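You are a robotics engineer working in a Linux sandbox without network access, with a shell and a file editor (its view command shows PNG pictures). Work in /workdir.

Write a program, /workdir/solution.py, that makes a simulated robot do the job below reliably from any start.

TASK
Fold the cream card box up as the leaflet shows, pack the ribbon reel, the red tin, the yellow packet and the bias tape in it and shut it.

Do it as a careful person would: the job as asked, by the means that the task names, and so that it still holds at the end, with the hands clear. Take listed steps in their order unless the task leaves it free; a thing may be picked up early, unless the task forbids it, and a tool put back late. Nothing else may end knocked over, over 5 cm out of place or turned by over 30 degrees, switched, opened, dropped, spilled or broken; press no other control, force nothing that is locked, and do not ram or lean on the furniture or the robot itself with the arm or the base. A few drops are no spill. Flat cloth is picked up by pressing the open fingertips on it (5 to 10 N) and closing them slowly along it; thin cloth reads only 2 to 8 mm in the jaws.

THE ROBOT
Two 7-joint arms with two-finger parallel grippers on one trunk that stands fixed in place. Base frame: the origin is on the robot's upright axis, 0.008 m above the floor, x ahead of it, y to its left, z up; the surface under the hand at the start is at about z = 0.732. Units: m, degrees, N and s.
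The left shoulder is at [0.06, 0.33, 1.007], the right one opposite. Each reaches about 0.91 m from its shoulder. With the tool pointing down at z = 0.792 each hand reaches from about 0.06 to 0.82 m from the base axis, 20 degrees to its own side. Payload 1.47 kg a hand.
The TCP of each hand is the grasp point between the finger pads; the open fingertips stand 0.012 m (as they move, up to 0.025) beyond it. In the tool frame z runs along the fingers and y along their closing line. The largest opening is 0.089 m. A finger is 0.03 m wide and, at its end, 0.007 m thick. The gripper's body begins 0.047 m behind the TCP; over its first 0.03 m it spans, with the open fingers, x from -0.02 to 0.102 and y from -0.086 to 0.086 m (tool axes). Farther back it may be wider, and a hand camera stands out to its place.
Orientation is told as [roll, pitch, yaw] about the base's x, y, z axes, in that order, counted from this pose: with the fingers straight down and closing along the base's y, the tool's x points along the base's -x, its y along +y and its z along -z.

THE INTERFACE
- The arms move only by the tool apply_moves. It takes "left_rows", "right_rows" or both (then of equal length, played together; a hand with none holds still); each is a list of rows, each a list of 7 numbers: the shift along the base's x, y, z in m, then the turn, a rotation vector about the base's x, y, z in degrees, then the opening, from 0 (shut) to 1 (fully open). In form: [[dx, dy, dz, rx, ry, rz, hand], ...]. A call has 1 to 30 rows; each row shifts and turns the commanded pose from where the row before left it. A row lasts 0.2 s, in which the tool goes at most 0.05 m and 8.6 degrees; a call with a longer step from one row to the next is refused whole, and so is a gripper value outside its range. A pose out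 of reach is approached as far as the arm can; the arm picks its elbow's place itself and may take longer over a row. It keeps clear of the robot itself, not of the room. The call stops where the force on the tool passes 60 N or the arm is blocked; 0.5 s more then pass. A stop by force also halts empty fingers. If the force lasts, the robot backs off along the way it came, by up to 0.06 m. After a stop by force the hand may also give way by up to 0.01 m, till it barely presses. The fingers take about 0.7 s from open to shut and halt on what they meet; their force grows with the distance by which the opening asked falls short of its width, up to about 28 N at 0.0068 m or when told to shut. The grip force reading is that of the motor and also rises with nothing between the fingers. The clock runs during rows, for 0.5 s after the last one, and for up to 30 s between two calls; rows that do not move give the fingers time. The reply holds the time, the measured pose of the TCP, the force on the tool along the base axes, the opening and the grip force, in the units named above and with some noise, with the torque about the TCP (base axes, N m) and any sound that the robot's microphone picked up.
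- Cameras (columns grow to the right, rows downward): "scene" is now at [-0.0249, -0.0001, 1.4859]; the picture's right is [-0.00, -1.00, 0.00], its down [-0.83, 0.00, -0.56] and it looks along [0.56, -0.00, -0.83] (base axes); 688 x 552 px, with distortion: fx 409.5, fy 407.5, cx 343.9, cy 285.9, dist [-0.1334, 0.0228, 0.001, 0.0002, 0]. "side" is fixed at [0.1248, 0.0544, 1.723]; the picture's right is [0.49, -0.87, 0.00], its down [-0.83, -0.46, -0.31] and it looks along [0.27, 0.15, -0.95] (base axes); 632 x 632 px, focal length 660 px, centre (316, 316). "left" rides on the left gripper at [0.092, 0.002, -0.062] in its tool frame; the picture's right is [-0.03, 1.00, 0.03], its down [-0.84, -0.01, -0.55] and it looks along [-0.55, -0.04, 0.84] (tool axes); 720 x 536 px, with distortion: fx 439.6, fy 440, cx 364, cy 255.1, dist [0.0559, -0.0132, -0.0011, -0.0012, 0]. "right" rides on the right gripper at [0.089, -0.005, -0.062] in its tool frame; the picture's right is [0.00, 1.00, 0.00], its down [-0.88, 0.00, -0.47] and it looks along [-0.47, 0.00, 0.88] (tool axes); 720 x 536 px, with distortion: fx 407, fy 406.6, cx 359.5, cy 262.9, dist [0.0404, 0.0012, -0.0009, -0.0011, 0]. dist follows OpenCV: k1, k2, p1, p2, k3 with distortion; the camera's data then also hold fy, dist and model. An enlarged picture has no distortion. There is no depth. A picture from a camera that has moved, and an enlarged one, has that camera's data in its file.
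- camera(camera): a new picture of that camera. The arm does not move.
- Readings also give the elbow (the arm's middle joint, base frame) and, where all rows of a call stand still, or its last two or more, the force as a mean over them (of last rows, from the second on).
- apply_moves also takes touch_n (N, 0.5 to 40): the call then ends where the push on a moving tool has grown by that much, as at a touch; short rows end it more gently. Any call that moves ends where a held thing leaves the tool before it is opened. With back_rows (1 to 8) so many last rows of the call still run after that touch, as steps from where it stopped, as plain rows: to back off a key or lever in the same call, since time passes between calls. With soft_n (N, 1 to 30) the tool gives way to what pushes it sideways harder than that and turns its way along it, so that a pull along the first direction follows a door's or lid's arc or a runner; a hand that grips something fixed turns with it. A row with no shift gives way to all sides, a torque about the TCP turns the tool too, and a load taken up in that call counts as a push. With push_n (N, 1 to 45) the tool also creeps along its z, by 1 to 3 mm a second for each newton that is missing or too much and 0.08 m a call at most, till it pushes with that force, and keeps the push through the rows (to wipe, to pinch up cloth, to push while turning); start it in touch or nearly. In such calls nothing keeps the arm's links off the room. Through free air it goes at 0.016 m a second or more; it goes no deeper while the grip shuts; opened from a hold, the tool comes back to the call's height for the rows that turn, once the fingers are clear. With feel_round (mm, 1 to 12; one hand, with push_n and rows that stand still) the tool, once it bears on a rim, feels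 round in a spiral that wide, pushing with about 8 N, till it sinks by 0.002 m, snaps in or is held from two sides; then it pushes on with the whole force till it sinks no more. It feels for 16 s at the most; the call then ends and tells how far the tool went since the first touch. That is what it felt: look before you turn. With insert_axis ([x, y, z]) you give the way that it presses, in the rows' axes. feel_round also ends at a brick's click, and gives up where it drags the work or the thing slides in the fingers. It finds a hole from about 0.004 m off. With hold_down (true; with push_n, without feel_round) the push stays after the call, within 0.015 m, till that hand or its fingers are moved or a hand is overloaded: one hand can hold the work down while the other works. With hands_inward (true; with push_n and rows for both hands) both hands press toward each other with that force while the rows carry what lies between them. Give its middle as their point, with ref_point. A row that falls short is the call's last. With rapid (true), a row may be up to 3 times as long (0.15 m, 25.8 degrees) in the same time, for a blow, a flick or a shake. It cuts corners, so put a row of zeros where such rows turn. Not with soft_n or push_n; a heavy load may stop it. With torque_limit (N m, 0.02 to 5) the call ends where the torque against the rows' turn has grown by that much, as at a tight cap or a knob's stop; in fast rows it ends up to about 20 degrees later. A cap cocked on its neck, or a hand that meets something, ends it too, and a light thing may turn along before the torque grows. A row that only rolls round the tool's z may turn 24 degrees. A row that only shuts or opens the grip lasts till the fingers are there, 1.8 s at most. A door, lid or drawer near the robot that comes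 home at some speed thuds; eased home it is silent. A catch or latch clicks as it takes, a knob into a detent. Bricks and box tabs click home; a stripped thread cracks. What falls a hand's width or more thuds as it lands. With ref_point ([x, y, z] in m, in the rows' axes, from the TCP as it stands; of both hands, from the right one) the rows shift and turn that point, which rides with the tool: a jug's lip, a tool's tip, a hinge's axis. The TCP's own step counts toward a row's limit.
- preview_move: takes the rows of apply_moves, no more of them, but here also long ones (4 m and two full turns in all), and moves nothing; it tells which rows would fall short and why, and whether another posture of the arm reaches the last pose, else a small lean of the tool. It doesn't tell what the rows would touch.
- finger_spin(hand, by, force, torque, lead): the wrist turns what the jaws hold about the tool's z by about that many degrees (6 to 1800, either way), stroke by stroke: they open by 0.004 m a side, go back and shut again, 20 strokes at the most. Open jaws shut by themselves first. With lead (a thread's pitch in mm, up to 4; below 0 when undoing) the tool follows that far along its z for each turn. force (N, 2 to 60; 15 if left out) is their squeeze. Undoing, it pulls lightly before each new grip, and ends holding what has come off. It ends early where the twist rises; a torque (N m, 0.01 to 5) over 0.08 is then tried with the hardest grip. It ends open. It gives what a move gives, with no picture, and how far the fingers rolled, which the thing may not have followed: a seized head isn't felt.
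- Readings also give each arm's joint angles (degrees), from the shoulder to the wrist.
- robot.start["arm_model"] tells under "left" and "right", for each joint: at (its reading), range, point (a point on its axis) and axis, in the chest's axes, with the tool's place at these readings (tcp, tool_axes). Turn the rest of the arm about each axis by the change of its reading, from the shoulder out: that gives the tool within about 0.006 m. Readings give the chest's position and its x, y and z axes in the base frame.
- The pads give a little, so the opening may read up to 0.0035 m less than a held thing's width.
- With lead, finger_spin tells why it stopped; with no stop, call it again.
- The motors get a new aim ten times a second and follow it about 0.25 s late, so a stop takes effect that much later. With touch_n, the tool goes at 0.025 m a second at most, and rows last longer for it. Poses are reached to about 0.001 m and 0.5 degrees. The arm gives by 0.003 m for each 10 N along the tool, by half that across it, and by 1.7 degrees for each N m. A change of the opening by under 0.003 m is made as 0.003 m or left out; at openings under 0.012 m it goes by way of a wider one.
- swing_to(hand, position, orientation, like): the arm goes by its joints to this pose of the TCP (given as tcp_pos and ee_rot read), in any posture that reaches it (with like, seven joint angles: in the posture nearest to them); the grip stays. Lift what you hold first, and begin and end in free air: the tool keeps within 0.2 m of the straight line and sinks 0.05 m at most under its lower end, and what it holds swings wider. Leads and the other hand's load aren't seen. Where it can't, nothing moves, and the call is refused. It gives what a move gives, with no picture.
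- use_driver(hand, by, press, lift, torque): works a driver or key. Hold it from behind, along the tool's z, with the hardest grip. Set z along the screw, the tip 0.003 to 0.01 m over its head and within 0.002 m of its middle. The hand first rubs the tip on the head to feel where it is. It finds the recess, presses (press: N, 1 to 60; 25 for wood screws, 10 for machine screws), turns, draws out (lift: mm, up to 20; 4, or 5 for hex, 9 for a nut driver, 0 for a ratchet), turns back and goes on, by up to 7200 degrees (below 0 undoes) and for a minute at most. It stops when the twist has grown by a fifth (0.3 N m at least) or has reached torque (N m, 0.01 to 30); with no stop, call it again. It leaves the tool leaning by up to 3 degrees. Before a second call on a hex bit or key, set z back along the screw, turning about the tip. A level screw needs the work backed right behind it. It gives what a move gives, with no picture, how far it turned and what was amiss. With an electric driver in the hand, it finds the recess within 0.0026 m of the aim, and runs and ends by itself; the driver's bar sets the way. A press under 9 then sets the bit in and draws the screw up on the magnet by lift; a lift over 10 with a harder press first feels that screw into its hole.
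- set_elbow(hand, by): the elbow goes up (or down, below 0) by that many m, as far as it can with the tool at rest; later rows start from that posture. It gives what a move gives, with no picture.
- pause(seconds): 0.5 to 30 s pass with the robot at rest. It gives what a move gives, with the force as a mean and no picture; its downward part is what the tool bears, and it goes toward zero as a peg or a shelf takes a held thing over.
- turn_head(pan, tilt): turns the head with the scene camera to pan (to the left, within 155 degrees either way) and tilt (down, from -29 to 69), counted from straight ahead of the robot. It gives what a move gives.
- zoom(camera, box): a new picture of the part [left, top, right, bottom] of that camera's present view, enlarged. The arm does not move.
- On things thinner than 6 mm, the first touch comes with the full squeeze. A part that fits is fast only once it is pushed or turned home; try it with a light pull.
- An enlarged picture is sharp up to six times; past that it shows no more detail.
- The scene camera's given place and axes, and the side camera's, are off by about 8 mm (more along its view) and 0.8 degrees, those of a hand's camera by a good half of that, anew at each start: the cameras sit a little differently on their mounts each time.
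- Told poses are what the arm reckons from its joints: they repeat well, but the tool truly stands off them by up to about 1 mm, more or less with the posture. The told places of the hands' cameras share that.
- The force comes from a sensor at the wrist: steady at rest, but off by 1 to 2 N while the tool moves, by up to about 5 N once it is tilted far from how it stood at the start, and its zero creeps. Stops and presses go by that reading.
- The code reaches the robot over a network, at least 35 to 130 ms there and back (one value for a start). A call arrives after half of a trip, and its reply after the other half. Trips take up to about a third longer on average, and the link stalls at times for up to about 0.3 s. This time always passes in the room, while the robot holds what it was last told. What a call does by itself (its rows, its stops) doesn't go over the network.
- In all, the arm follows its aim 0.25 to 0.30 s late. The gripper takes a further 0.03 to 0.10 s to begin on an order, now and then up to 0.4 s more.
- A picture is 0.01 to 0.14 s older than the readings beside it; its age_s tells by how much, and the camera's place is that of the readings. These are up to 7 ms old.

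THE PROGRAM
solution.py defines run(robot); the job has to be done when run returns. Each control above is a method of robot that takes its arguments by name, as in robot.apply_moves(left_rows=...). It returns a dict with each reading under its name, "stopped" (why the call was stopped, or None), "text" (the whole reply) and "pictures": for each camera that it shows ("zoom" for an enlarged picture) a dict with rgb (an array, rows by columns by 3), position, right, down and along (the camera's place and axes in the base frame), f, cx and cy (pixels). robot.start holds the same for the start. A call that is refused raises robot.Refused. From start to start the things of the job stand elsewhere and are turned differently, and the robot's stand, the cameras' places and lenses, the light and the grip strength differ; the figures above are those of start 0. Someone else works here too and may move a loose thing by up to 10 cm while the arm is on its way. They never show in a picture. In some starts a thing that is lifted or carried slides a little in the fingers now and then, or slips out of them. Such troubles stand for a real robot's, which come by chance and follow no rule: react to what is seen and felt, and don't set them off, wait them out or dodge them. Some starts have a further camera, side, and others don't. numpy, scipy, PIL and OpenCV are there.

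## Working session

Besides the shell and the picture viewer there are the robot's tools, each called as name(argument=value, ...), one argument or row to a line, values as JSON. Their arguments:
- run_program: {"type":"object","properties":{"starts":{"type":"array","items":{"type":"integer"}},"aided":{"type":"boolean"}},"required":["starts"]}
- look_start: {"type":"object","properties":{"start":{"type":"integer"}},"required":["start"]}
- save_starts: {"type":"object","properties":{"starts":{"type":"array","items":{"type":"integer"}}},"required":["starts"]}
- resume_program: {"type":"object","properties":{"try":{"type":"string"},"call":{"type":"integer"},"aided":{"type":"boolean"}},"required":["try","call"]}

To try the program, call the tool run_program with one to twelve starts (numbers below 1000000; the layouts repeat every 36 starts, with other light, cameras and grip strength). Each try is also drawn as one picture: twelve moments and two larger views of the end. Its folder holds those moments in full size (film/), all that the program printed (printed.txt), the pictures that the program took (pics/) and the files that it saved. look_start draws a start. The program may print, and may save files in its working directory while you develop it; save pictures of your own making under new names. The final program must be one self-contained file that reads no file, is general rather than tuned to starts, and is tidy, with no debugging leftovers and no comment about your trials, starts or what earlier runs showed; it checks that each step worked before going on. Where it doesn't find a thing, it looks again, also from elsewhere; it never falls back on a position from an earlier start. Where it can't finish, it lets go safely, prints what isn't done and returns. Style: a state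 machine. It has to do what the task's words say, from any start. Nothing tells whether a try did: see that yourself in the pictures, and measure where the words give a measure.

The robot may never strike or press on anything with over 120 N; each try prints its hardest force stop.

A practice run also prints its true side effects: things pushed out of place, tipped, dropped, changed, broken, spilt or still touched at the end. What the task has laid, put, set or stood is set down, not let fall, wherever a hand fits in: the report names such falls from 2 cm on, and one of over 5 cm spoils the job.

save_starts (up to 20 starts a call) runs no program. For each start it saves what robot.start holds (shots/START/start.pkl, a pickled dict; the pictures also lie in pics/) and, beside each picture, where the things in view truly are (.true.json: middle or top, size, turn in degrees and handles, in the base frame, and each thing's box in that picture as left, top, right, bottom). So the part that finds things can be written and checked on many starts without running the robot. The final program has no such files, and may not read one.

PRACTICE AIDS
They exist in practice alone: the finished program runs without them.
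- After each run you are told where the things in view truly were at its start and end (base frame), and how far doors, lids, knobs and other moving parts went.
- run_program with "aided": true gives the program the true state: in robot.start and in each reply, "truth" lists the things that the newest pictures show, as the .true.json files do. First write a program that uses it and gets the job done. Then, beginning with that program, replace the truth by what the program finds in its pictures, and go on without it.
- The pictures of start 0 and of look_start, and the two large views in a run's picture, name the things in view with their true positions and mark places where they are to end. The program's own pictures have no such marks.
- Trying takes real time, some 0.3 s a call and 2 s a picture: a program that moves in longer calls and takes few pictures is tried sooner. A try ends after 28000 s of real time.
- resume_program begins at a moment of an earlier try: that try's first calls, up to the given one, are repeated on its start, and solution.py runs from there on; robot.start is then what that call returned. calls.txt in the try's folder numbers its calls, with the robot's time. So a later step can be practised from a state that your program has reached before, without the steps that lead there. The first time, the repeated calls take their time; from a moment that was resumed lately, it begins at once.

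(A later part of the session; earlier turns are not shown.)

```bash
cd /workdir && wc -l src/*.py && cat src/a_model.py src/b_vision.py
```

```text
  134 src/a_model.py
  311 src/b_vision.py
  215 src/c_arms.py
  103 src/d_plan.py
  143 src/e_eyes.py
  566 src/f_job.py
 1472 total
"""Fold the cream card box, pack the four notions in it and shut it.

Units are mm, degrees and N.  Places on the box are given in its own frame: the
origin lies on the table under the middle of its floor, v points to the lid, u
to the far side wall and w up.  The job itself is the state machine in Job.
"""
import contextlib
import itertools
import re
from collections import Counter, namedtuple
from enum import Enum

import cv2
import numpy as np
from scipy import ndimage
from scipy.optimize import least_squares
from scipy.spatial.transform import Rotation

LEFT, RIGHT, SCENE = "left", "right", "scene"
HANDS = (LEFT, RIGHT)
OTHER = {LEFT: RIGHT, RIGHT: LEFT}
UP = np.array([0.0, 0.0, 1.0])


class Setback(Exception):
    """A step did not work and may be tried again."""


# ---------------------------------------------------------------- geometry

def cos(angle):
    return np.cos(np.radians(angle))


def sin(angle):
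    return np.sin(np.radians(angle))


def wrap(angle, period=360):
    return (angle + period / 2) % period - period / 2


def heading(angle):
    return np.array([cos(angle), sin(angle), 0.0])


def bearing(vector):
    return np.degrees(np.arctan2(vector[..., 1], vector[..., 0]))


def span(vector):
    """Level length of one or many vectors."""
    return np.hypot(vector[..., 0], vector[..., 1])


def turn(axis, angle):
    return Rotation.from_rotvec(np.radians(angle) * np.asarray(axis, float)).as_matrix()


class Frame(namedtuple("Frame", "x y z yaw")):
    """A level frame, told in the robot's base frame."""

    def vector(self, local):
        return np.asarray(local, float) @ turn(UP, self.yaw).T

    def point(self, local):
        return self.vector(local) + self[:3]

    def local(self, point):
        return (np.asarray(point, float) - self[:3]) @ turn(UP, self.yaw)

    def toward(self, other, share):
        return Frame(*(np.array(self) + share * (np.array(other) - self)))


# ---------------------------------------------------------------- the blank

CARD = 3.0
FAR, NEAR = 1, -1
BACK, FRONT = 1, -1

Panel = namedtuple("Panel", "parent hinge outward outline")


def cut_blank():
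    """The panels of the flat blank, each hinged to its parent."""
    def across(parent, hinge, *half):
        outline = list(half) + [(-u, v) for u, v in reversed(half)]
        return Panel(parent, (0, hinge), 90 * np.sign(hinge), outline)

    panels = {
        "floor": across(None, 0, (86.5, -81.5), (86.5, 81.6)),
        "front": across("floor", -81.5, (87.9, -81.5), (87.9, -134.7)),
        "rim": across("front", -134.7, (83.6, -134.7), (83.3, -141.4)),
        "inner": across("rim", -141.4, (83.3, -141.4), (80.8, -192.2), (65, -192.2),
                        (61.5, -195.4), (33.5, -195.4), (30, -192.2)),
        "back": across("floor", 81.6, (86.5, 81.6), (86.5, 134.5)),
        "lid": across("back", 134.5, (82.2, 134.5), (82.2, 287.7)),
        "flap": across("lid", 287.7, (77.4, 287.7), (65.2, 332.7)),
    }
    side = np.array([(86.5, -78.2), (139.7, -78.2), (139.7, 78.2), (86.5, 78.2)])
    ear = np.array([(90.4, 78.2), (137.7, 78.2), (137.7, 118.3), (128.3, 138.1), (90.4, 138.1)])
    wing = np.array([(82.2, 141.4), (91.5, 143.3), (101.5, 150.3), (110, 159.8), (119, 174),
                     (127.2, 190.7), (127.2, 263.2), (82.2, 281.3)])
    for su in (FAR, NEAR):
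        panels["side", su] = Panel("floor", (86.5 * su, 0), 90 - 90 * su, side * (su, 1))
        panels["wing", su] = Panel("lid", (82.2 * su, 0), 90 - 90 * su, wing * (su, 1))
        for sv in (BACK, FRONT):
            panels["ear", su, sv] = Panel(("side", su), (0, 78.2 * sv), 90 * sv, ear * (su, sv))
    return panels


PANELS = cut_blank()


def folded_outline(name, folds):
    """A panel's mid-plane outline in the box frame, given the angles of the creases."""
    points = np.array([(u, v, CARD / 2) for u, v in PANELS[name].outline])
    while name is not None:
        panel = PANELS[name]
        hinge = np.array([*panel.hinge, CARD / 2])
        crease = turn(heading(panel.outward - 90), folds.get(name, 0))
        points = hinge + (points - hinge) @ crease.T
        name = panel.parent
    return points


def along_outline(outline):
    """Points every 4 mm along an outline, clear of its corners, and its direction at each."""
    samples = []
    for corner, edge in zip(outline, np.roll(outline, -1, 0) - outline):
        length = np.linalg.norm(edge)
        samples += [(corner + edge * along / length, edge / length) for along in np.arange(4, length - 3, 4)]
    return np.swapaxes(samples, 0, 1)


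# ---------------------------------------------------------------- vision

TABLE_Z = 732.0
REEL, TIN, PACKET, TAPE = "ribbon reel", "red tin", "yellow packet", "bias tape"
ROUND = (REEL, TIN)
USUAL_SIZE = {REEL: (51, 51), TIN: (45, 45), PACKET: (57, 37), TAPE: (69, 34)}
PRINT_GAP = {REEL: 4, TIN: 12, PACKET: 12, TAPE: 40}
ITEM_HEIGHT = 18.0
REEL_LABEL = 0.75


class Item(namedtuple("Item", "name centre length width yaw")):
    @property
    def whole(self):
        """Whether the size seen is that of the whole item."""
        return np.allclose((self.length, self.width), USUAL_SIZE[self.name], rtol=0.2)

    def distance(self, points):
        local = abs(Frame(*self.centre, self.yaw).local(points))
        if self.name in ROUND:
            return span(local) - self.length / 2
        return np.maximum(local[..., 0] - self.length / 2, local[..., 1] - self.width / 2)


class Grid:
    """A level raster: rows run along the base's x, columns along its y."""

    def __init__(self, centre, radius, cell):
        self.corner, self.cell = np.asarray(centre[:2], float) - radius, cell
        self.shape = (int(2 * radius / cell) + 1,) * 2
        self.xy = self.corner + cell * np.moveaxis(np.indices(self.shape), 0, -1)

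    def points(self, z):
        return np.dstack([self.xy, np.full(self.shape, z)])

    def fill(self, polygons):
        mask = np.zeros(self.shape, np.uint8)
        for polygon in polygons:
            cells = (polygon[:, :2] - self.corner) / self.cell
            cv2.fillPoly(mask, [np.round(cells[:, ::-1]).astype(np.int32)], 1)
        return mask > 0

    def hull(self, mask):
        return cv2.convexHull(self.xy[mask].astype(np.float32))[:, 0]

    def distance(self, mask):
        """Distance from the marked cells, negative inside them."""
        if not mask.any():
            return np.full(self.shape, 1000.0)
        return self.cell * (ndimage.distance_transform_edt(~mask) - ndimage.distance_transform_edt(mask))

    def read(self, values, points):
        cells = (np.asarray(points)[..., :2] - self.corner) / self.cell
        return ndimage.map_coordinates(values, np.moveaxis(cells, -1, 0), order=1, mode="nearest")


WORKSPACE = Grid((650, 50), 750, 5)


class Camera:
    """What is learnt about one camera: its mounting error and how it renders colours."""

    def __init__(self, slack):
        self.slack = slack * np.array([8, 8, 8, 0.8, 0.8, 0.8])
        self.mount = np.zeros(6)
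        self.white = None
        self.table_blue = None


class View:
    """A picture that can be read at points of the base frame."""

    def __init__(self, camera, picture):
        self.camera, self.picture = camera, picture
        self.rgb = cv2.GaussianBlur(picture["rgb"].astype(np.float32), (0, 0), 0.8) + 10
        self.axes = np.array([picture["right"], picture["down"], picture["along"]], float)
        if camera.white is None:
            self.learn_colours()

    @property
    def eye(self):
        return 1000 * np.asarray(self.picture["position"]) + self.camera.mount[:3] @ self.axes

    def project(self, points):
        picture = self.picture
        rays = (points - self.eye) @ (turn(self.camera.mount[3:], 1) @ self.axes).T
        x, y = np.moveaxis(rays[..., :2] / np.maximum(rays[..., 2:], 1), -1, 0)
        if picture.get("dist") is not None:
            k1, k2, p1, p2, k3 = picture["dist"]
            x, y = np.clip(x, -3, 3), np.clip(y, -3, 3)
            r2 = np.minimum(x * x + y * y, 2)
            k = 1 + k1 * r2 + k2 * r2 ** 2 + k3 * r2 ** 3
            x, y = (x * k + 2 * p1 * x * y + p2 * (r2 + 2 * x * x),
                    y * k + 2 * p2 * x * y + p1 * (r2 + 2 * y * y))
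        return np.stack([picture["f"] * x + picture["cx"],
                         picture.get("fy", picture["f"]) * y + picture["cy"]], -1)

    def shows(self, centre, radius):
        pixels = self.project(np.array([centre + radius * heading(a) for a in range(0, 360, 30)]))
        return (pixels > 0).all() and (pixels < self.rgb.shape[1::-1]).all()

    def colours(self, pixels):
        """Colours at a 2-D array of pixels; almost black outside the picture."""
        return cv2.remap(self.rgb, np.clip(pixels, -9, 9999).astype(np.float32), None,
                         cv2.INTER_LINEAR, borderValue=(1, 1, 1))

    def learn_colours(self):
        """In front of the robot the brightest thing is card, and the bluest the table."""
        rgb = self.colours(self.project(Grid((560, 120), 260, 5).points(TABLE_Z))).reshape(-1, 3)
        rgb = rgb[rgb.max(1) > 50]
        if len(rgb) < 200:
            raise Setback("the table is not in view")
        blue = np.log(rgb[:, 2] / rgb[:, 0])
        white = np.median(rgb[rgb[:, 0] >= np.percentile(rgb[:, 0], 80)], axis=0)
        self.camera.white = white
        self.camera.table_blue = np.percentile(blue, 90) - np.log(white[2] / white[0])

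    def tints(self, pixels):
        """Brightness, and red and blue against green, all relative to the card."""
        rgb = self.colours(pixels) / self.camera.white
        return rgb.mean(-1), np.log(rgb[..., 0] / rgb[..., 1]), np.log(rgb[..., 2] / rgb[..., 1])

    def card_and_table(self, pixels):
        light, red, blue = self.tints(pixels)
        table = (blue - red > 0.45 * self.camera.table_blue) & (light > 0.13)
        return ~table & (light > 0.4) & (blue - red > -0.3) & (abs(red) < 0.2), table

    def likeness(self, name, pixels):
        """How strongly an item's colour shows; card and table score about nought."""
        light, red, blue = self.tints(pixels)
        return (light > 0.12) * np.clip({
            REEL: -red - np.maximum(blue, 0.3 * red),
            TIN: red - 0.5 * abs(blue),
            PACKET: -blue - abs(red),
            TAPE: np.minimum(2 * red + blue, 3 * (blue - red)),
        }[name], 0, 0.9)

    def faces(self, box, folds):
        """The panels' outlines in the box frame, each on its face toward the camera."""
        eye, faces = box.local(self.eye), []
        for name in PANELS:
            points = folded_outline(name, folds)
            normal = np.cross(points, np.roll(points, -1, 0)).sum(0)
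            normal *= np.sign(normal @ (eye - points[0])) / np.linalg.norm(normal)
            faces.append(points + normal * CARD / 2)
        return faces

    def silhouette(self, box, folds):
        """Points of the box that lie on its silhouette, and the outward normals in the picture."""
        faces = self.faces(box, folds)
        mask = np.zeros(self.rgb.shape[:2], np.uint8)
        for face in faces:
            cv2.fillPoly(mask, [np.round(self.project(box.point(face))).astype(np.int32)], 1)
        points, tangents = np.concatenate([along_outline(face) for face in faces], axis=1)
        mask = cv2.morphologyEx(mask, cv2.MORPH_CLOSE, np.ones((9, 9), np.uint8))
        pixels = self.project(box.point(points))
        normals = (self.project(box.point(points + tangents)) - pixels) @ [[0, 1], [-1, 0]]
        normals /= np.linalg.norm(normals, axis=1, keepdims=True) + 1e-9
        before, after = (ndimage.map_coordinates(mask, (pixels + k * normals).T[::-1], order=0, cval=9)
                         .astype(int) for k in (-3, 3))
        keep = before + after == 1
        return points[keep], (normals * (before - after)[:, None])[keep]

    def match(self, box, folds, reach):
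        """Pair silhouette points with the nearest end of the card within reach pixels.

        Behind it lies the table, or for flat panels, which may overhang, anything else.
        """
        points, normals = self.silhouette(box, folds)
        if not len(points):
            return Match(self, points, normals, normals, 0.0)
        pixels = self.project(box.point(points))
        steps = np.arange(-reach - 8.0, reach + 9.0)
        lines = pixels[:, None] + steps[:, None] * normals[:, None]
        card, table = self.card_and_table(lines)
        red = self.colours(lines)[..., 0] / self.camera.white[0]
        drop = -np.gradient(red, axis=1)
        behind = table | (~card & (points[:, 2:] <= CARD))
        edge = ((drop > 0.02) & (drop == ndimage.maximum_filter1d(drop, 9, axis=1))
                & np.roll(card, 3, 1) & np.roll(behind, -7, 1) & (abs(steps) <= reach))
        rows = np.flatnonzero(edge.any(1))
        best = np.where(edge, abs(steps), np.inf).argmin(1)[rows]
        a, b, c = (drop[rows, best + k] for k in (-1, 0, 1))
        offset = steps[best] + 0.5 * (a - c) / (a - 2 * b + c - 1e-6)
        found = pixels[rows] + offset[:, None] * normals[rows]
        return Match(self, points[rows], normals[rows], found, len(rows) / len(points))


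class Match(namedtuple("Match", "view points normals found share")):
    def misfit(self, box):
        """Misfit in pixels; high points count less, as the creases' angles are inexact."""
        miss = ((self.view.project(box.point(self.points)) - self.found) * self.normals).sum(1)
        return miss / (1 + self.points[:, 2] / 25)


def search_box(view, guess, folds, distance, angle):
    """Rough place of the box, within a distance and an angle of the guess."""
    field, patch = Grid(guess, 380 + distance, 5), Grid(guess, 380, 5)
    card, table = view.card_and_table(view.project(field.points(guess.z)))
    seen = card.astype(np.float32) - table
    eye, results = view.eye, []
    outlines = [folded_outline(name, folds) for name in PANELS]
    for yaw in guess.yaw + np.arange(-angle, angle + 1, 3):
        rays = [guess._replace(yaw=yaw).point(outline) - eye for outline in outlines]
        inside = patch.fill([eye + ray * (guess.z - eye[2]) / ray[:, 2:] for ray in rays]).astype(np.float32)
        template = 3 * inside - 2 * cv2.dilate(inside, np.ones((9, 9), np.uint8))
        _, score, _, (column, row) = cv2.minMaxLoc(cv2.matchTemplate(seen, template, cv2.TM_CCORR))
        results.append((score, Frame(*(field.xy[row, column] + 380), guess.z, yaw)))
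    return max(results)[1]


Sighting = namedtuple("Sighting", "box match doubt")


def fit_box(view, box, folds):
    """Refine the box's place by its silhouette; the doubt is in mm."""
    def moved(step):
        return box._replace(x=box.x + step[0], y=box.y + step[1], yaw=box.yaw + step[2] / 2)

    def misfit(step):
        return np.concatenate([match.misfit(moved(step)), step / 50])

    for reach in (24, 12, 6, 4):
        match = view.match(box, folds, reach)
        if not match.share:
            return Sighting(box, match, np.inf)
        result = least_squares(misfit, np.zeros(3), loss="cauchy", f_scale=reach / 4)
        box = moved(result.x)
    return Sighting(box, match, 3 / (np.linalg.svd(result.jac, compute_uv=False)[-1] + 1e-6))


def sight_box(view, guess, folds, distance, angle):
    """The better of two fits: where the box is thought to be, and where a search puts it."""
    starts = guess, search_box(view, guess, folds, distance, angle)
    return max((fit_box(view, start, folds) for start in starts), key=lambda fit: len(fit.match.points))


def measure_fold(view, box, folds, name):
    """A raised panel's angle, by the flutes in its cut top edge; nought if they do not show."""
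    flutes = np.sqrt(abs(cv2.cornerMinEigenVal(np.log(view.rgb[..., 0]), 5)))
    angles, scores = np.arange(30, 126), []
    for angle in angles:
        points, _ = along_outline(folded_outline(name, {**folds, name: angle}))
        pixels = view.project(box.point(points[points[:, 2] > 0.9 * points[:, 2].max()]))
        scores.append(np.percentile(ndimage.map_coordinates(flutes, pixels.T[::-1], order=1), 35))
    scores = ndimage.gaussian_filter1d(scores, 1)
    measure_fold.score = max(scores)*10; measure_fold.med = np.median(scores)*10
    return angles[scores.argmax()] if scores.max() > 0.03 else 0


def calibrate(matches, box, z_doubt):
    """Solve for the flat blank's place and the cameras' mounting errors together."""
    cameras = list(dict.fromkeys(match.view.camera for match in matches))

    def misfit(values):
        for camera, mount in zip(cameras, values[4:].reshape(-1, 6)):
            camera.mount = mount * camera.slack
        moved = Frame(*(box + values[:4]))
        return np.concatenate([match.misfit(moved) / 3 for match in matches]
                              + [values[2:3] / z_doubt, values[4:]])

    result = least_squares(misfit, np.zeros(4 + 6 * len(cameras)))
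    return Frame(*(box + result.x[:4])), 3 * np.sqrt(np.mean(misfit(result.x) ** 2))


def find_item(view, name, z, grid, allowed):
    """The footprint of an item that rests at height z, found by its colour, or None."""
    score = view.likeness(name, view.project(grid.points(z + ITEM_HEIGHT))) * allowed
    smooth = ndimage.gaussian_filter(score, 5 / grid.cell)
    peak = np.unravel_index(smooth.argmax(), smooth.shape)
    mask = ndimage.binary_opening(score > np.clip(0.4 * smooth[peak], 0.15, 0.35))
    labels, _ = ndimage.label(grid.distance(mask) <= PRINT_GAP[name] / 2)
    mask &= labels == labels[peak]
    if smooth[peak] < 0.16 or not 150 < mask.sum() * grid.cell ** 2 < 6000:
        return None
    shape, eye = grid.hull(mask), view.eye
    if name in ROUND:
        # Only the far and lateral edges are those of the top: the near one may be the side's.
        sight = Frame(*eye[:2], z, bearing(shape.mean(0) - eye[:2]))
        along, across, _ = sight.local(np.c_[shape, np.full(len(shape), z)]).T
        centre = sight.point((along.max() - np.ptp(across) / 2, across.min() + np.ptp(across) / 2, 0))
        diameter = (np.ptp(across) + grid.cell) / (REEL_LABEL if name == REEL else 1)
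        return Item(name, centre, diameter, diameter, 0)
    foot = eye[:2] + (shape - eye[:2]) * (eye[2] - z - 2) / (eye[2] - z - ITEM_HEIGHT)
    area, shape = cv2.intersectConvexConvex(shape, foot.astype(np.float32))
    if area <= 0:
        return None
    centre, size, yaw = cv2.minAreaRect(shape)
    width, length = np.sort(size) + grid.cell
    return Item(name, np.array([*centre, z]), length, width, yaw + 90 * (size[1] > size[0]))


def map_table(view, box):
    """For each cell of the workspace, how far it lies inside the free part of the table top."""
    pixels = view.project(WORKSPACE.points(box.z))
    card, table = view.card_and_table(pixels)
    light, red, blue = view.tints(pixels)
    from_blank = WORKSPACE.distance(WORKSPACE.fill([box.point(folded_outline(name, {})) for name in PANELS]))
    beside = table & (from_blank > 10) & (from_blank < 40)
    if not beside.any():
        raise Setback("no table shows round the blank")
    table &= np.hypot(red - np.median(red[beside]), blue - np.median(blue[beside])) < 0.13
    table &= light < 1.5 * np.median(light[beside])
    labels, _ = ndimage.label(ndimage.binary_opening(table | (from_blank < 10), iterations=2))
    top = WORKSPACE.fill([WORKSPACE.hull((labels == labels.flat[from_blank.argmin()]) & table)])
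    leaflet = ndimage.binary_closing(card & (from_blank > 12), iterations=2)
    leaflet = ndimage.binary_propagation(ndimage.binary_erosion(leaflet, iterations=9),
                                         mask=ndimage.binary_opening(leaflet, iterations=2))
    return WORKSPACE.distance(~top | leaflet)
```

```bash
cd /workdir && cat src/c_arms.py src/d_plan.py src/e_eyes.py
```

```text
# ---------------------------------------------------------------- the arms

OPEN, SHUT = 88.9, 0.0
UPRIGHT = np.zeros(3)
SHOULDER = {LEFT: np.array([60.0, 330.0, 1007.0]), RIGHT: np.array([60.0, -330.0, 1007.0])}
JOINT_GIVE = np.array([1.3, 0.85, 0.7, 1.15, 2.5, 2.15, 2.0]) * 1e-6
TOOL_GIVE = 0.135
MAX_ROWS = 30


def tip_length(opening):
    """How far the fingertips stand beyond the TCP; the fingers swing on links."""
    return np.sqrt(55 ** 2 - (opening / 2 - 9) ** 2) - 30


def wrist_twist(hand, position, facing):
    """How far the hand is turned from facing away from its shoulder."""
    return wrap(facing - bearing(position - SHOULDER[hand]))


def within_reach(hand, position, reach):
    """The position, drawn toward the shoulder if it is too far off."""
    arm = (position - SHOULDER[hand]) * (1, 1, 0)
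    return position - arm * max(0, 1 - reach / span(arm))


class Pose(namedtuple("Pose", "position facing lean opening")):
    """A TCP pose.  The hand's camera is on the side that it faces; lean is a
    level vector, in degrees, toward which the wrist leans over the fingers."""

    @classmethod
    def from_readings(cls, readings, hand):
        axes = Rotation.from_euler("xyz", readings[hand + "_ee_rot"], degrees=True).as_matrix()
        lean = heading(bearing(axes[:, 2])) * np.degrees(np.arctan2(span(axes[:, 2]), axes[2, 2]))
        facing = bearing(-axes[:, 0] @ turn(np.cross(UP, lean), 1))
        return cls(1000 * np.array(readings[hand + "_tcp_pos"]), facing, lean,
                   1000 * readings[hand + "_width"])

    @property
    def axes(self):
        return turn(np.cross(UP, self.lean), 1) @ turn(UP, self.facing) @ np.diag([1, -1, -1])

    def shifted(self, shift):
        return self._replace(position=self.position + shift)

    def no_lower_than(self, z):
        return self.shifted(UP * max(0, z - self.position[2]))


class Tip(namedtuple("Tip", "frame facing opening lean aside", defaults=(SHUT, UPRIGHT, 0.0))):
    """A spot level with the fingertips, aside along the closing line, guided in some frame."""

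    def at(self, point, **changes):
        tip = self._replace(**changes)
        pose = Pose(tip.frame.point(point), tip.frame.yaw + tip.facing,
                    tip.frame.vector(tip.lean), tip.opening)
        return pose.shifted(-pose.axes @ (0, tip.aside, tip_length(tip.opening)))

    def where(self, pose):
        return self.frame.local(pose.position + pose.axes @ (0, self.aside, tip_length(self.opening)))


class Arms:
    """Moves the hands along lists of poses and keeps track of what was last commanded."""

    def __init__(self, robot):
        self.robot, self.start = robot, robot.start
        self.readings = dict(robot.start)
        self.aim = {hand: self.pose(hand) for hand in HANDS}
        self.carrying = False
        self.clicks = 0

    def call(self, control, **arguments):
        try:
            reply = getattr(self.robot, control)(**arguments)
        except self.robot.Refused as refusal:
            raise Setback(f"{control} was refused: {refusal}") from refusal
        self.readings.update(reply)
        for hand in HANDS:
            if hand + "_mean force" in reply:
                self.readings[hand + "_force"] = reply[hand + "_mean force"]
        self.clicks += str(reply.get("heard")).count("click")
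        return reply

    def pose(self, hand):
        return Pose.from_readings(self.readings, hand)

    def force(self, hand):
        return np.array(self.readings[hand + "_force"])

    def grip(self, hand):
        return self.readings[hand + "_grasp_force"]

    def compliance(self, hand):
        """How far the hand gives way to a force, in mm/N, in the arm's present posture."""
        model = self.start["arm_model"][hand]
        turns = np.subtract(self.readings[hand + "_joint angles"], model["at"])
        frame, origin, joints = np.array(self.start["chest axes"]).T, np.zeros(3), []
        for axis, point, angle in zip(model["axis"], 1000 * np.array(model["point"]), turns):
            pivot = origin + frame @ point
            joints.append((frame @ axis, pivot))
            frame = frame @ turn(axis, angle)
            origin = pivot - frame @ point
        tcp = origin + frame @ model["tcp"] * 1000
        jacobian = np.array([np.cross(axis, tcp - pivot) for axis, pivot in joints])
        along = self.pose(hand).axes[:, 2]
        return (jacobian.T * JOINT_GIVE) @ jacobian + TOOL_GIVE * (np.eye(3) + np.outer(along, along))

    def against(self, hand, pose, force):
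        """What to command so that the hand stands at the pose while that force acts on it."""
        return pose.shifted(-self.compliance(hand) @ force)

    def bear(self, hand, force):
        """Correct the aim of a hand that presses on something, till it feels that force."""
        for _ in range(5):
            missing = force - self.force(hand)
            if np.linalg.norm(missing) < 2.5:
                return
            step = missing * min(1, 20 / np.linalg.norm(missing))
            self.move(hand, [self.against(hand, self.aim[hand], step)], pace=5, settle=2)

    def resync(self, hand):
        self.aim[hand] = self.pose(hand)._replace(opening=self.aim[hand].opening)

    def track(self, hand, path, pace, swivel):
        """One pose for each row; turns go the way round that the wrist allows."""
        poses = [self.aim[hand]]
        for goal in path:
            start = poses[-1]
            shift, tilt = goal.position - start.position, goal.lean - start.lean
            spin = wrap(goal.facing - start.facing)
            if abs(spin) > 30:
                twist = (wrist_twist(hand, goal.position, goal.facing)
                         - wrist_twist(hand, start.position, start.facing))
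                spin = twist + wrap(spin - twist)
            rows = max(np.linalg.norm(shift) / pace, np.hypot(spin, span(tilt)) / swivel)
            for share in np.linspace(0, 1, max(1, int(np.ceil(rows - 1e-6))) + 1)[1:]:
                poses.append(Pose(start.position + share * shift, start.facing + share * spin,
                                  start.lean + share * tilt, goal.opening))
        return poses[1:]

    def rows(self, hand, poses):
        return [[*((b.position - a.position) / 1000).tolist(),
                 *Rotation.from_matrix(b.axes @ a.axes.T).as_rotvec(degrees=True).tolist(),
                 float(np.clip(b.opening / OPEN, 0, 1))]
                for a, b in zip([self.aim[hand]] + poses, poses)]

    def move_both(self, paths, pace=40, swivel=8, settle=0, **options):
        """Play the hands' paths together, then stand for some rows.  True if a touch ended it."""
        tracks = {hand: self.track(hand, path, pace, swivel) for hand, path in paths.items()}
        count, played = max(map(len, tracks.values())) + settle, 0
        tracks = {hand: track + track[-1:] * (count - len(track)) for hand, track in tracks.items()}
        while played < count:
            rows = {hand + "_rows": self.rows(hand, track[played:played + MAX_ROWS])
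                    for hand, track in tracks.items()}
            reply = self.call("apply_moves", **rows, **options)
            stop = re.search(r"stopped in row (\d+)", reply["text"])
            played = min(count, played + (int(stop[1]) if stop else MAX_ROWS))
            for hand, track in tracks.items():
                self.aim[hand] = track[played - 1]
            if reply["stopped"]:
                if self.take_stop(reply, list(paths)):
                    return True
            elif "out of reach" in reply["text"]:
                self.take_shortfall(paths)
        return False

    def move(self, hand, path, **options):
        return self.move_both({hand: path}, **options)

    def take_stop(self, reply, moving):
        """A stop resets the commanded poses, and so also ends the other hand's press."""
        slack = {hand: [self.aim[hand]] for hand in HANDS if hand not in moving and self.lag(hand) > 8}
        if slack:
            self.call("pause", seconds=0.5)
            slack = {hand: path for hand, path in slack.items() if self.force(hand)[2] < 12}
        for hand in moving + list(slack):
            self.resync(hand)
        touched = "as much as was asked" in reply["text"]
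        if not touched and (self.carrying or "held thing left" not in reply["text"]):
            raise Setback(f"the move was stopped: {reply['stopped']}")
        if slack:
            self.move_both(slack, pace=5)
        return touched

    def take_shortfall(self, moving):
        short = [hand for hand in moving if self.lag(hand) > 15]
        for hand in moving:
            self.resync(hand)
        if short:
            raise Setback(f"the {short[0]} hand could not get there")

    def lag(self, hand):
        return np.linalg.norm(self.pose(hand).position - self.aim[hand].position)

    def rise(self, hand, z):
        self.move(hand, [self.aim[hand].no_lower_than(z)])

    def travel(self, hand, goal, z):
        """Go up to height z, across, and down to a goal in free air."""
        above = goal.no_lower_than(z)
        self.move(hand, [self.aim[hand].no_lower_than(z)] * 2 + [above], settle=1)
        if self.lag(hand) > 1.5:
            self.resync(hand)
        if np.linalg.norm(goal.position - self.aim[hand].position) > 0.1:
            self.move(hand, [goal], pace=20)

    def stand_aside(self, hand):
        """Swing the hand beside its shoulder, out of the head's view and with the elbow up."""
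        side = np.sign(SHOULDER[hand][1])
        self.call("swing_to", hand=hand, position=[0.28, 0.47 * side, 1.02],
                  orientation=[0, 0, -90 * side], like=[-33, -44, 0, 145, 0, 79, 57])
        self.resync(hand)


# ---------------------------------------------------------------- planning the table

# Zones are lists of rectangles in the box frame: half width in u, least and greatest v.
# reaches: a hand, a point that it works at, its facing there, its greatest distance from the shoulder.
# supports: a point, and how far inside the free table top it has to lie.
Stage = namedtuple("Stage", "card work reaches supports")
TRAY_STAGE = Stage(
    card=[(143, -142, 158), (100, -212, 0), (130, 0, 335)],
    work=[(165, -160, 160), (100, -205, 0), (35, -228, 0)],
    reaches=[(RIGHT, (86, -48), -90, 690), (RIGHT, (0, -30), -90, 640), (RIGHT, (-86, -48), -90, 690),
             (LEFT, (130, 40), 90, 690), (LEFT, (0, 45), 90, 640), (LEFT, (-100, 38), 90, 690)],
    supports=[((0, -60), 85), ((0, 60), 85), ((0, -138), 50), ((0, 200), 20),
              ((165, -160), 15), ((165, 0), 15), ((165, 160), 15), ((130, 280), 15), ((65, 335), 10)])
LID_STAGE = Stage(
    card=[(95, -110, 135), (130, 135, 335)],
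    work=[(155, 200, 280), (35, 0, 355)],
    reaches=[(RIGHT, (0, 168), -90, 650), (LEFT, (90, 238), 90, 690), (LEFT, (-90, 238), 90, 690),
             (LEFT, (0, 380), 0, 690), (LEFT, (0, 0), 0, 690)],
    supports=[((0, -60), 85), ((0, 60), 85), ((0, 168), 60), ((0, 280), 30),
              ((100, -90), 20), ((155, 140), 15), ((155, 280), 15), ((65, 355), 10)])
MAX_TWIST = 158
MIN_REACH, UPRIGHT_REACH = 270, 670


def outside(zone, place, points):
    """How far points lie outside a zone; place is x, y, z and yaw, each a number or an array."""
    x, y, _, yaw = place
    dx, dy = points[..., 0] - x, points[..., 1] - y
    u, v = dx * cos(yaw) + dy * sin(yaw), dy * cos(yaw) - dx * sin(yaw)
    return np.min([np.hypot(np.maximum(abs(u) - half, 0), v - np.clip(v, low, high))
                   for half, low, high in zone], axis=0)


def clearance(stage, box, place, points):
    """How clear points stay of sliding the box to a place and of working on it there."""
    way = [[a + share * (b - a) for a, b in zip(box, place)] for share in np.linspace(0, 1, 6)]
    return np.min([outside(stage.work, place, points)]
                  + [outside(stage.card, step, points) for step in way], axis=0)


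def choose_place(stage, box, room, items):
    """Where the box should lie for a stage: in reach, on the table, with little to clear away."""
    grid = np.mgrid[330:700:10, -150:300:10, -45:46:5].reshape(3, -1)
    x, y, yaw = np.c_[(box.x, box.y, box.yaw), grid]

    def spot(u, v):
        return np.stack([x + u * cos(yaw) - v * sin(yaw), y + u * sin(yaw) + v * cos(yaw), 0 * x], -1)

    fault = sum(np.maximum(margin - WORKSPACE.read(room, spot(*point)), 0)
                for point, margin in stage.supports)
    for hand, point, facing, reach in stage.reaches:
        distance = span(spot(*point) - SHOULDER[hand])
        fault += abs(distance - np.clip(distance, MIN_REACH, reach))
        fault += 5 * np.maximum(abs(wrist_twist(hand, spot(*point), yaw + facing)) - MAX_TWIST, 0)
    slide = np.hypot(x - box.x, y - box.y) + 2 * abs(yaw - box.yaw)
    cost = 10 * fault + 0.3 * slide + 40 * (slide > 0) + abs(yaw - 5)
    for item in items:
        cost += 40 * (clearance(stage, box, (x, y, box.z, yaw), item.centre) < item.length / 2 + 8)
    best = cost.argmin()
    return Frame(x[best], y[best], box.z, yaw[best])


def choose_parking(item, others, room, clear):
    """A free spot on the table for an item; clear tells each cell's distance from the box's way."""
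    cells = WORKSPACE.points(item.centre[2])
    distance = span(cells - SHOULDER[RIGHT])
    fault = np.maximum(item.length / 2 + 25 - clear, 0) + 3 * np.maximum(60 - room, 0)
    fault += abs(distance - np.clip(distance, MIN_REACH, UPRIGHT_REACH - 20))
    for other in others:
        fault += np.maximum((item.length + other.length) / 2 + 35 - span(cells - other.centre), 0)
    cost = 20 * fault + span(cells - item.centre)
    return cells[np.unravel_index(cost.argmin(), cost.shape)]


Grasp = namedtuple("Grasp", "facing pitch width opening")


def choose_grasp(item, others, room, walls):
    """How to take an item so that the fingers have space; walls gives the distance from the box."""
    if item.name in ROUND:
        options = [(facing, item.width) for facing in range(0, 360, 15)]
    else:
        options = [(item.yaw + quarter, item.length if quarter % 180 else item.width)
                   for quarter in range(0, 360, 90)]
    excess = max(0, span(item.centre - SHOULDER[RIGHT]) - UPRIGHT_REACH)
    ranked = []
    for facing, width in options:
        twist = wrist_twist(RIGHT, item.centre, facing)
        pitch = -min(35, excess / 3.5 / cos(twist)) if abs(twist) < 60 and excess > 15 else 0
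        short = max(0, excess - 15 + 3.5 * pitch * cos(twist))
        hand = Frame(*item.centre, facing)
        for gap in (12, 8, 5):
            opening = min(OPEN, width + 2 * gap)
            fingers = hand.point([(x, side * (opening / 2 + y), 0)
                                  for x in (-15, 0, 15) for y in (0, 13) for side in (1, -1)])
            space = min([walls(fingers).min()] + [other.distance(fingers).min() for other in others])
            cost = (30 * max(0, 5 - space) + 10 * short + 10 * max(0, abs(twist) - MAX_TWIST)
                    + 2 * max(0, -25 - WORKSPACE.read(room, hand.point([(110, 0, 0)]))[0])
                    + 3 * (width - opening) + 100 * (width > item.width) + 0.1 * abs(twist + 90))
            ranked.append((cost, Grasp(facing, pitch, width, opening)))
    return min(ranked)[1]


# ---------------------------------------------------------------- keeping track of things

CLEAR_HEIGHT = 130
FACING = {LEFT: 90, RIGHT: -90}
HEAD_POSES = ((0, 56), (20, 52), (-20, 52), (0, 42))


class Bench:
    """What is known of the table, the box and the items, and the looks that keep it true."""

    def __init__(self, arms):
        self.arms = arms
        self.cameras, self.folds, self.items = {}, {}, {}
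        self.box = Frame(520, 100, TABLE_Z, 0)
        self.room = None
        self.head_poses = itertools.cycle(HEAD_POSES)

    def view(self, camera):
        return View(self.cameras[camera], self.arms.call("camera", camera=camera)["pictures"][camera])

    def close_up(self, scene, radius):
        """An enlarged picture of the box from the head."""
        pixels = scene.project(self.box.point([(0, 60, 0) + radius * heading(a) for a in range(0, 360, 30)]))
        corners = np.clip([pixels.min(0), pixels.max(0)], 0, scene.rgb.shape[1::-1])
        reply = self.arms.call("zoom", camera=SCENE, box=corners.astype(int).ravel().tolist())
        return View(scene.camera, reply["pictures"]["zoom"])

    def turn_head(self):
        pan, tilt = next(self.head_poses)
        self.arms.call("turn_head", pan=pan, tilt=tilt)

    def view_from(self, hand, position, facing):
        facing += np.clip(twist := wrist_twist(hand, position, facing), -MAX_TWIST, MAX_TWIST) - twist
        pose = Pose(within_reach(hand, position, UPRIGHT_REACH), facing, UPRIGHT, OPEN)
        self.arms.travel(hand, pose, self.box.z + CLEAR_HEIGHT)
        return self.view(hand)

    def overview(self):
        for hand in HANDS:
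            self.arms.stand_aside(hand)
        return self.view(SCENE)

    def survey(self):
        """Find the flat blank, calibrate the cameras on it, feel its height and map the table."""
        self.cameras = {SCENE: Camera(1), LEFT: Camera(0.6), RIGHT: Camera(0.6)}
        scene = self.overview()
        self.box = search_box(scene, Frame(520, 100, TABLE_Z, 0), {}, 350, 180)
        if fit_box(scene, self.box, {}).match.share < 0.3:
            raise Setback("the blank is not in view")
        views = [self.close_up(scene, 330)]
        for hand, v, facing in ((RIGHT, -150, -90), (LEFT, 150, -70), (LEFT, 130, 90)):
            views.append(self.view_from(hand, self.box.point((-30, v, 210)), self.box.yaw + facing))
        matches = [view.match(sight_box(view, self.box, {}, 45, 3).box, {}, 8) for view in views]
        self.box, _ = calibrate([match for match in matches if match.share > 0.3], self.box, 30)
        box = self.box._replace(z=self.feel_height())
        for reach in (8, 3):
            matches = [view.match(self.box, {}, reach) for view in views]
            self.box, misfit = calibrate([match for match in matches if match.share], box, 0.1)
        if misfit > 1.5 or sum(match.share > 0.3 for match in matches) < 3:
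            raise Setback("the views of the blank disagree")
        self.room = map_table(scene, self.box)
        self.spot_items(scene, SLOTS)

    def feel_height(self):
        tip = Tip(self.box, FACING[LEFT])
        self.arms.travel(LEFT, tip.at((-30, 50, 25)), self.box.z + CLEAR_HEIGHT)
        if not self.arms.move(LEFT, [tip.at((-30, 50, -20))], pace=3, touch_n=3):
            raise Setback("the finger did not meet the blank")
        height = self.box.z + tip.where(self.arms.pose(LEFT))[2] - CARD
        self.arms.rise(LEFT, height + CLEAR_HEIGHT)
        return height

    def spot_items(self, scene, names):
        """Rough places of items from the head, which is turned if one does not show."""
        grid = Grid((550, 0), 500, 2)
        on_table = WORKSPACE.read(self.room, grid.xy) > -5
        for _ in HEAD_POSES:
            found = {name: find_item(scene, name, self.box.z, grid, on_table) for name in names}
            for name, item in found.items():
                if item:
                    self.items[name] = item._replace(length=USUAL_SIZE[name][0], width=USUAL_SIZE[name][1])
            names = [name for name, item in found.items() if not item]
            if not names:
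                return
            self.turn_head()
            scene = self.view(SCENE)
        raise Setback("cannot see the " + " or the ".join(names))

    def locate(self, hand, v):
        """Find the box exactly, from a hand that stands over its middle line."""
        for _ in range(3):
            view = self.view_from(hand, self.box.point((0, v, 190)), self.box.yaw + FACING[hand])
            box, match, doubt = sight_box(view, self.box, self.folds, 110, 21)
            if match.share < 0.2 or doubt > 3:
                break
            shift, self.box = span(np.subtract(box, self.box)), box
            if shift < 20:
                return view
        raise Setback("the box is not where it was")

    def check_fold(self, name, least, hand, v):
        """See that a panel which was folded square has stayed up."""
        self.folds[name] = 89
        view = self.locate(hand, v)
        self.folds[name] = measure_fold(view, self.box, self.folds, name)
        if self.folds[name] < least:
            raise Setback(f"the {name[0]} sprang back")

    def find_again(self):
        """Look for the box from the head, with both hands out of the way."""
        scene = self.overview()
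        box, match, _ = sight_box(scene, self.box, self.folds, 200, 60)
        if match.share > 0.2:
            self.box = box

    def rest_height(self, point):
        inside = outside([(85, -80, 80)], self.box, point) == 0
        return self.box.z + CARD * inside

    def measure_items(self, view):
        """Update the items that show whole near where they were; give their names."""
        seen = []
        for name, known in self.items.items():
            grid = Grid(known.centre, 150, 1)
            item = find_item(view, name, self.rest_height(known.centre), grid,
                             WORKSPACE.read(self.room, grid.xy) > -5)
            if item and item.whole and view.shows(item.centre + UP * ITEM_HEIGHT, item.length / 2 + 4):
                self.items[name] = item
                seen.append(name)
        return seen

    def others(self, name):
        return [item for item in self.items.values() if item.name != name]

    def from_walls(self, points):
        """Level distance of points from the parts of the box that stand up."""
        if "front" not in self.folds:
            return np.full(len(points), 100.0)
        local = self.box.local(points)
        tray = abs(np.maximum(abs(local[:, 0]) - 86, abs(local[:, 1]) - 78)) - 4
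        return np.minimum(tray, outside([(88, 140, 320)], self.box, points))
```

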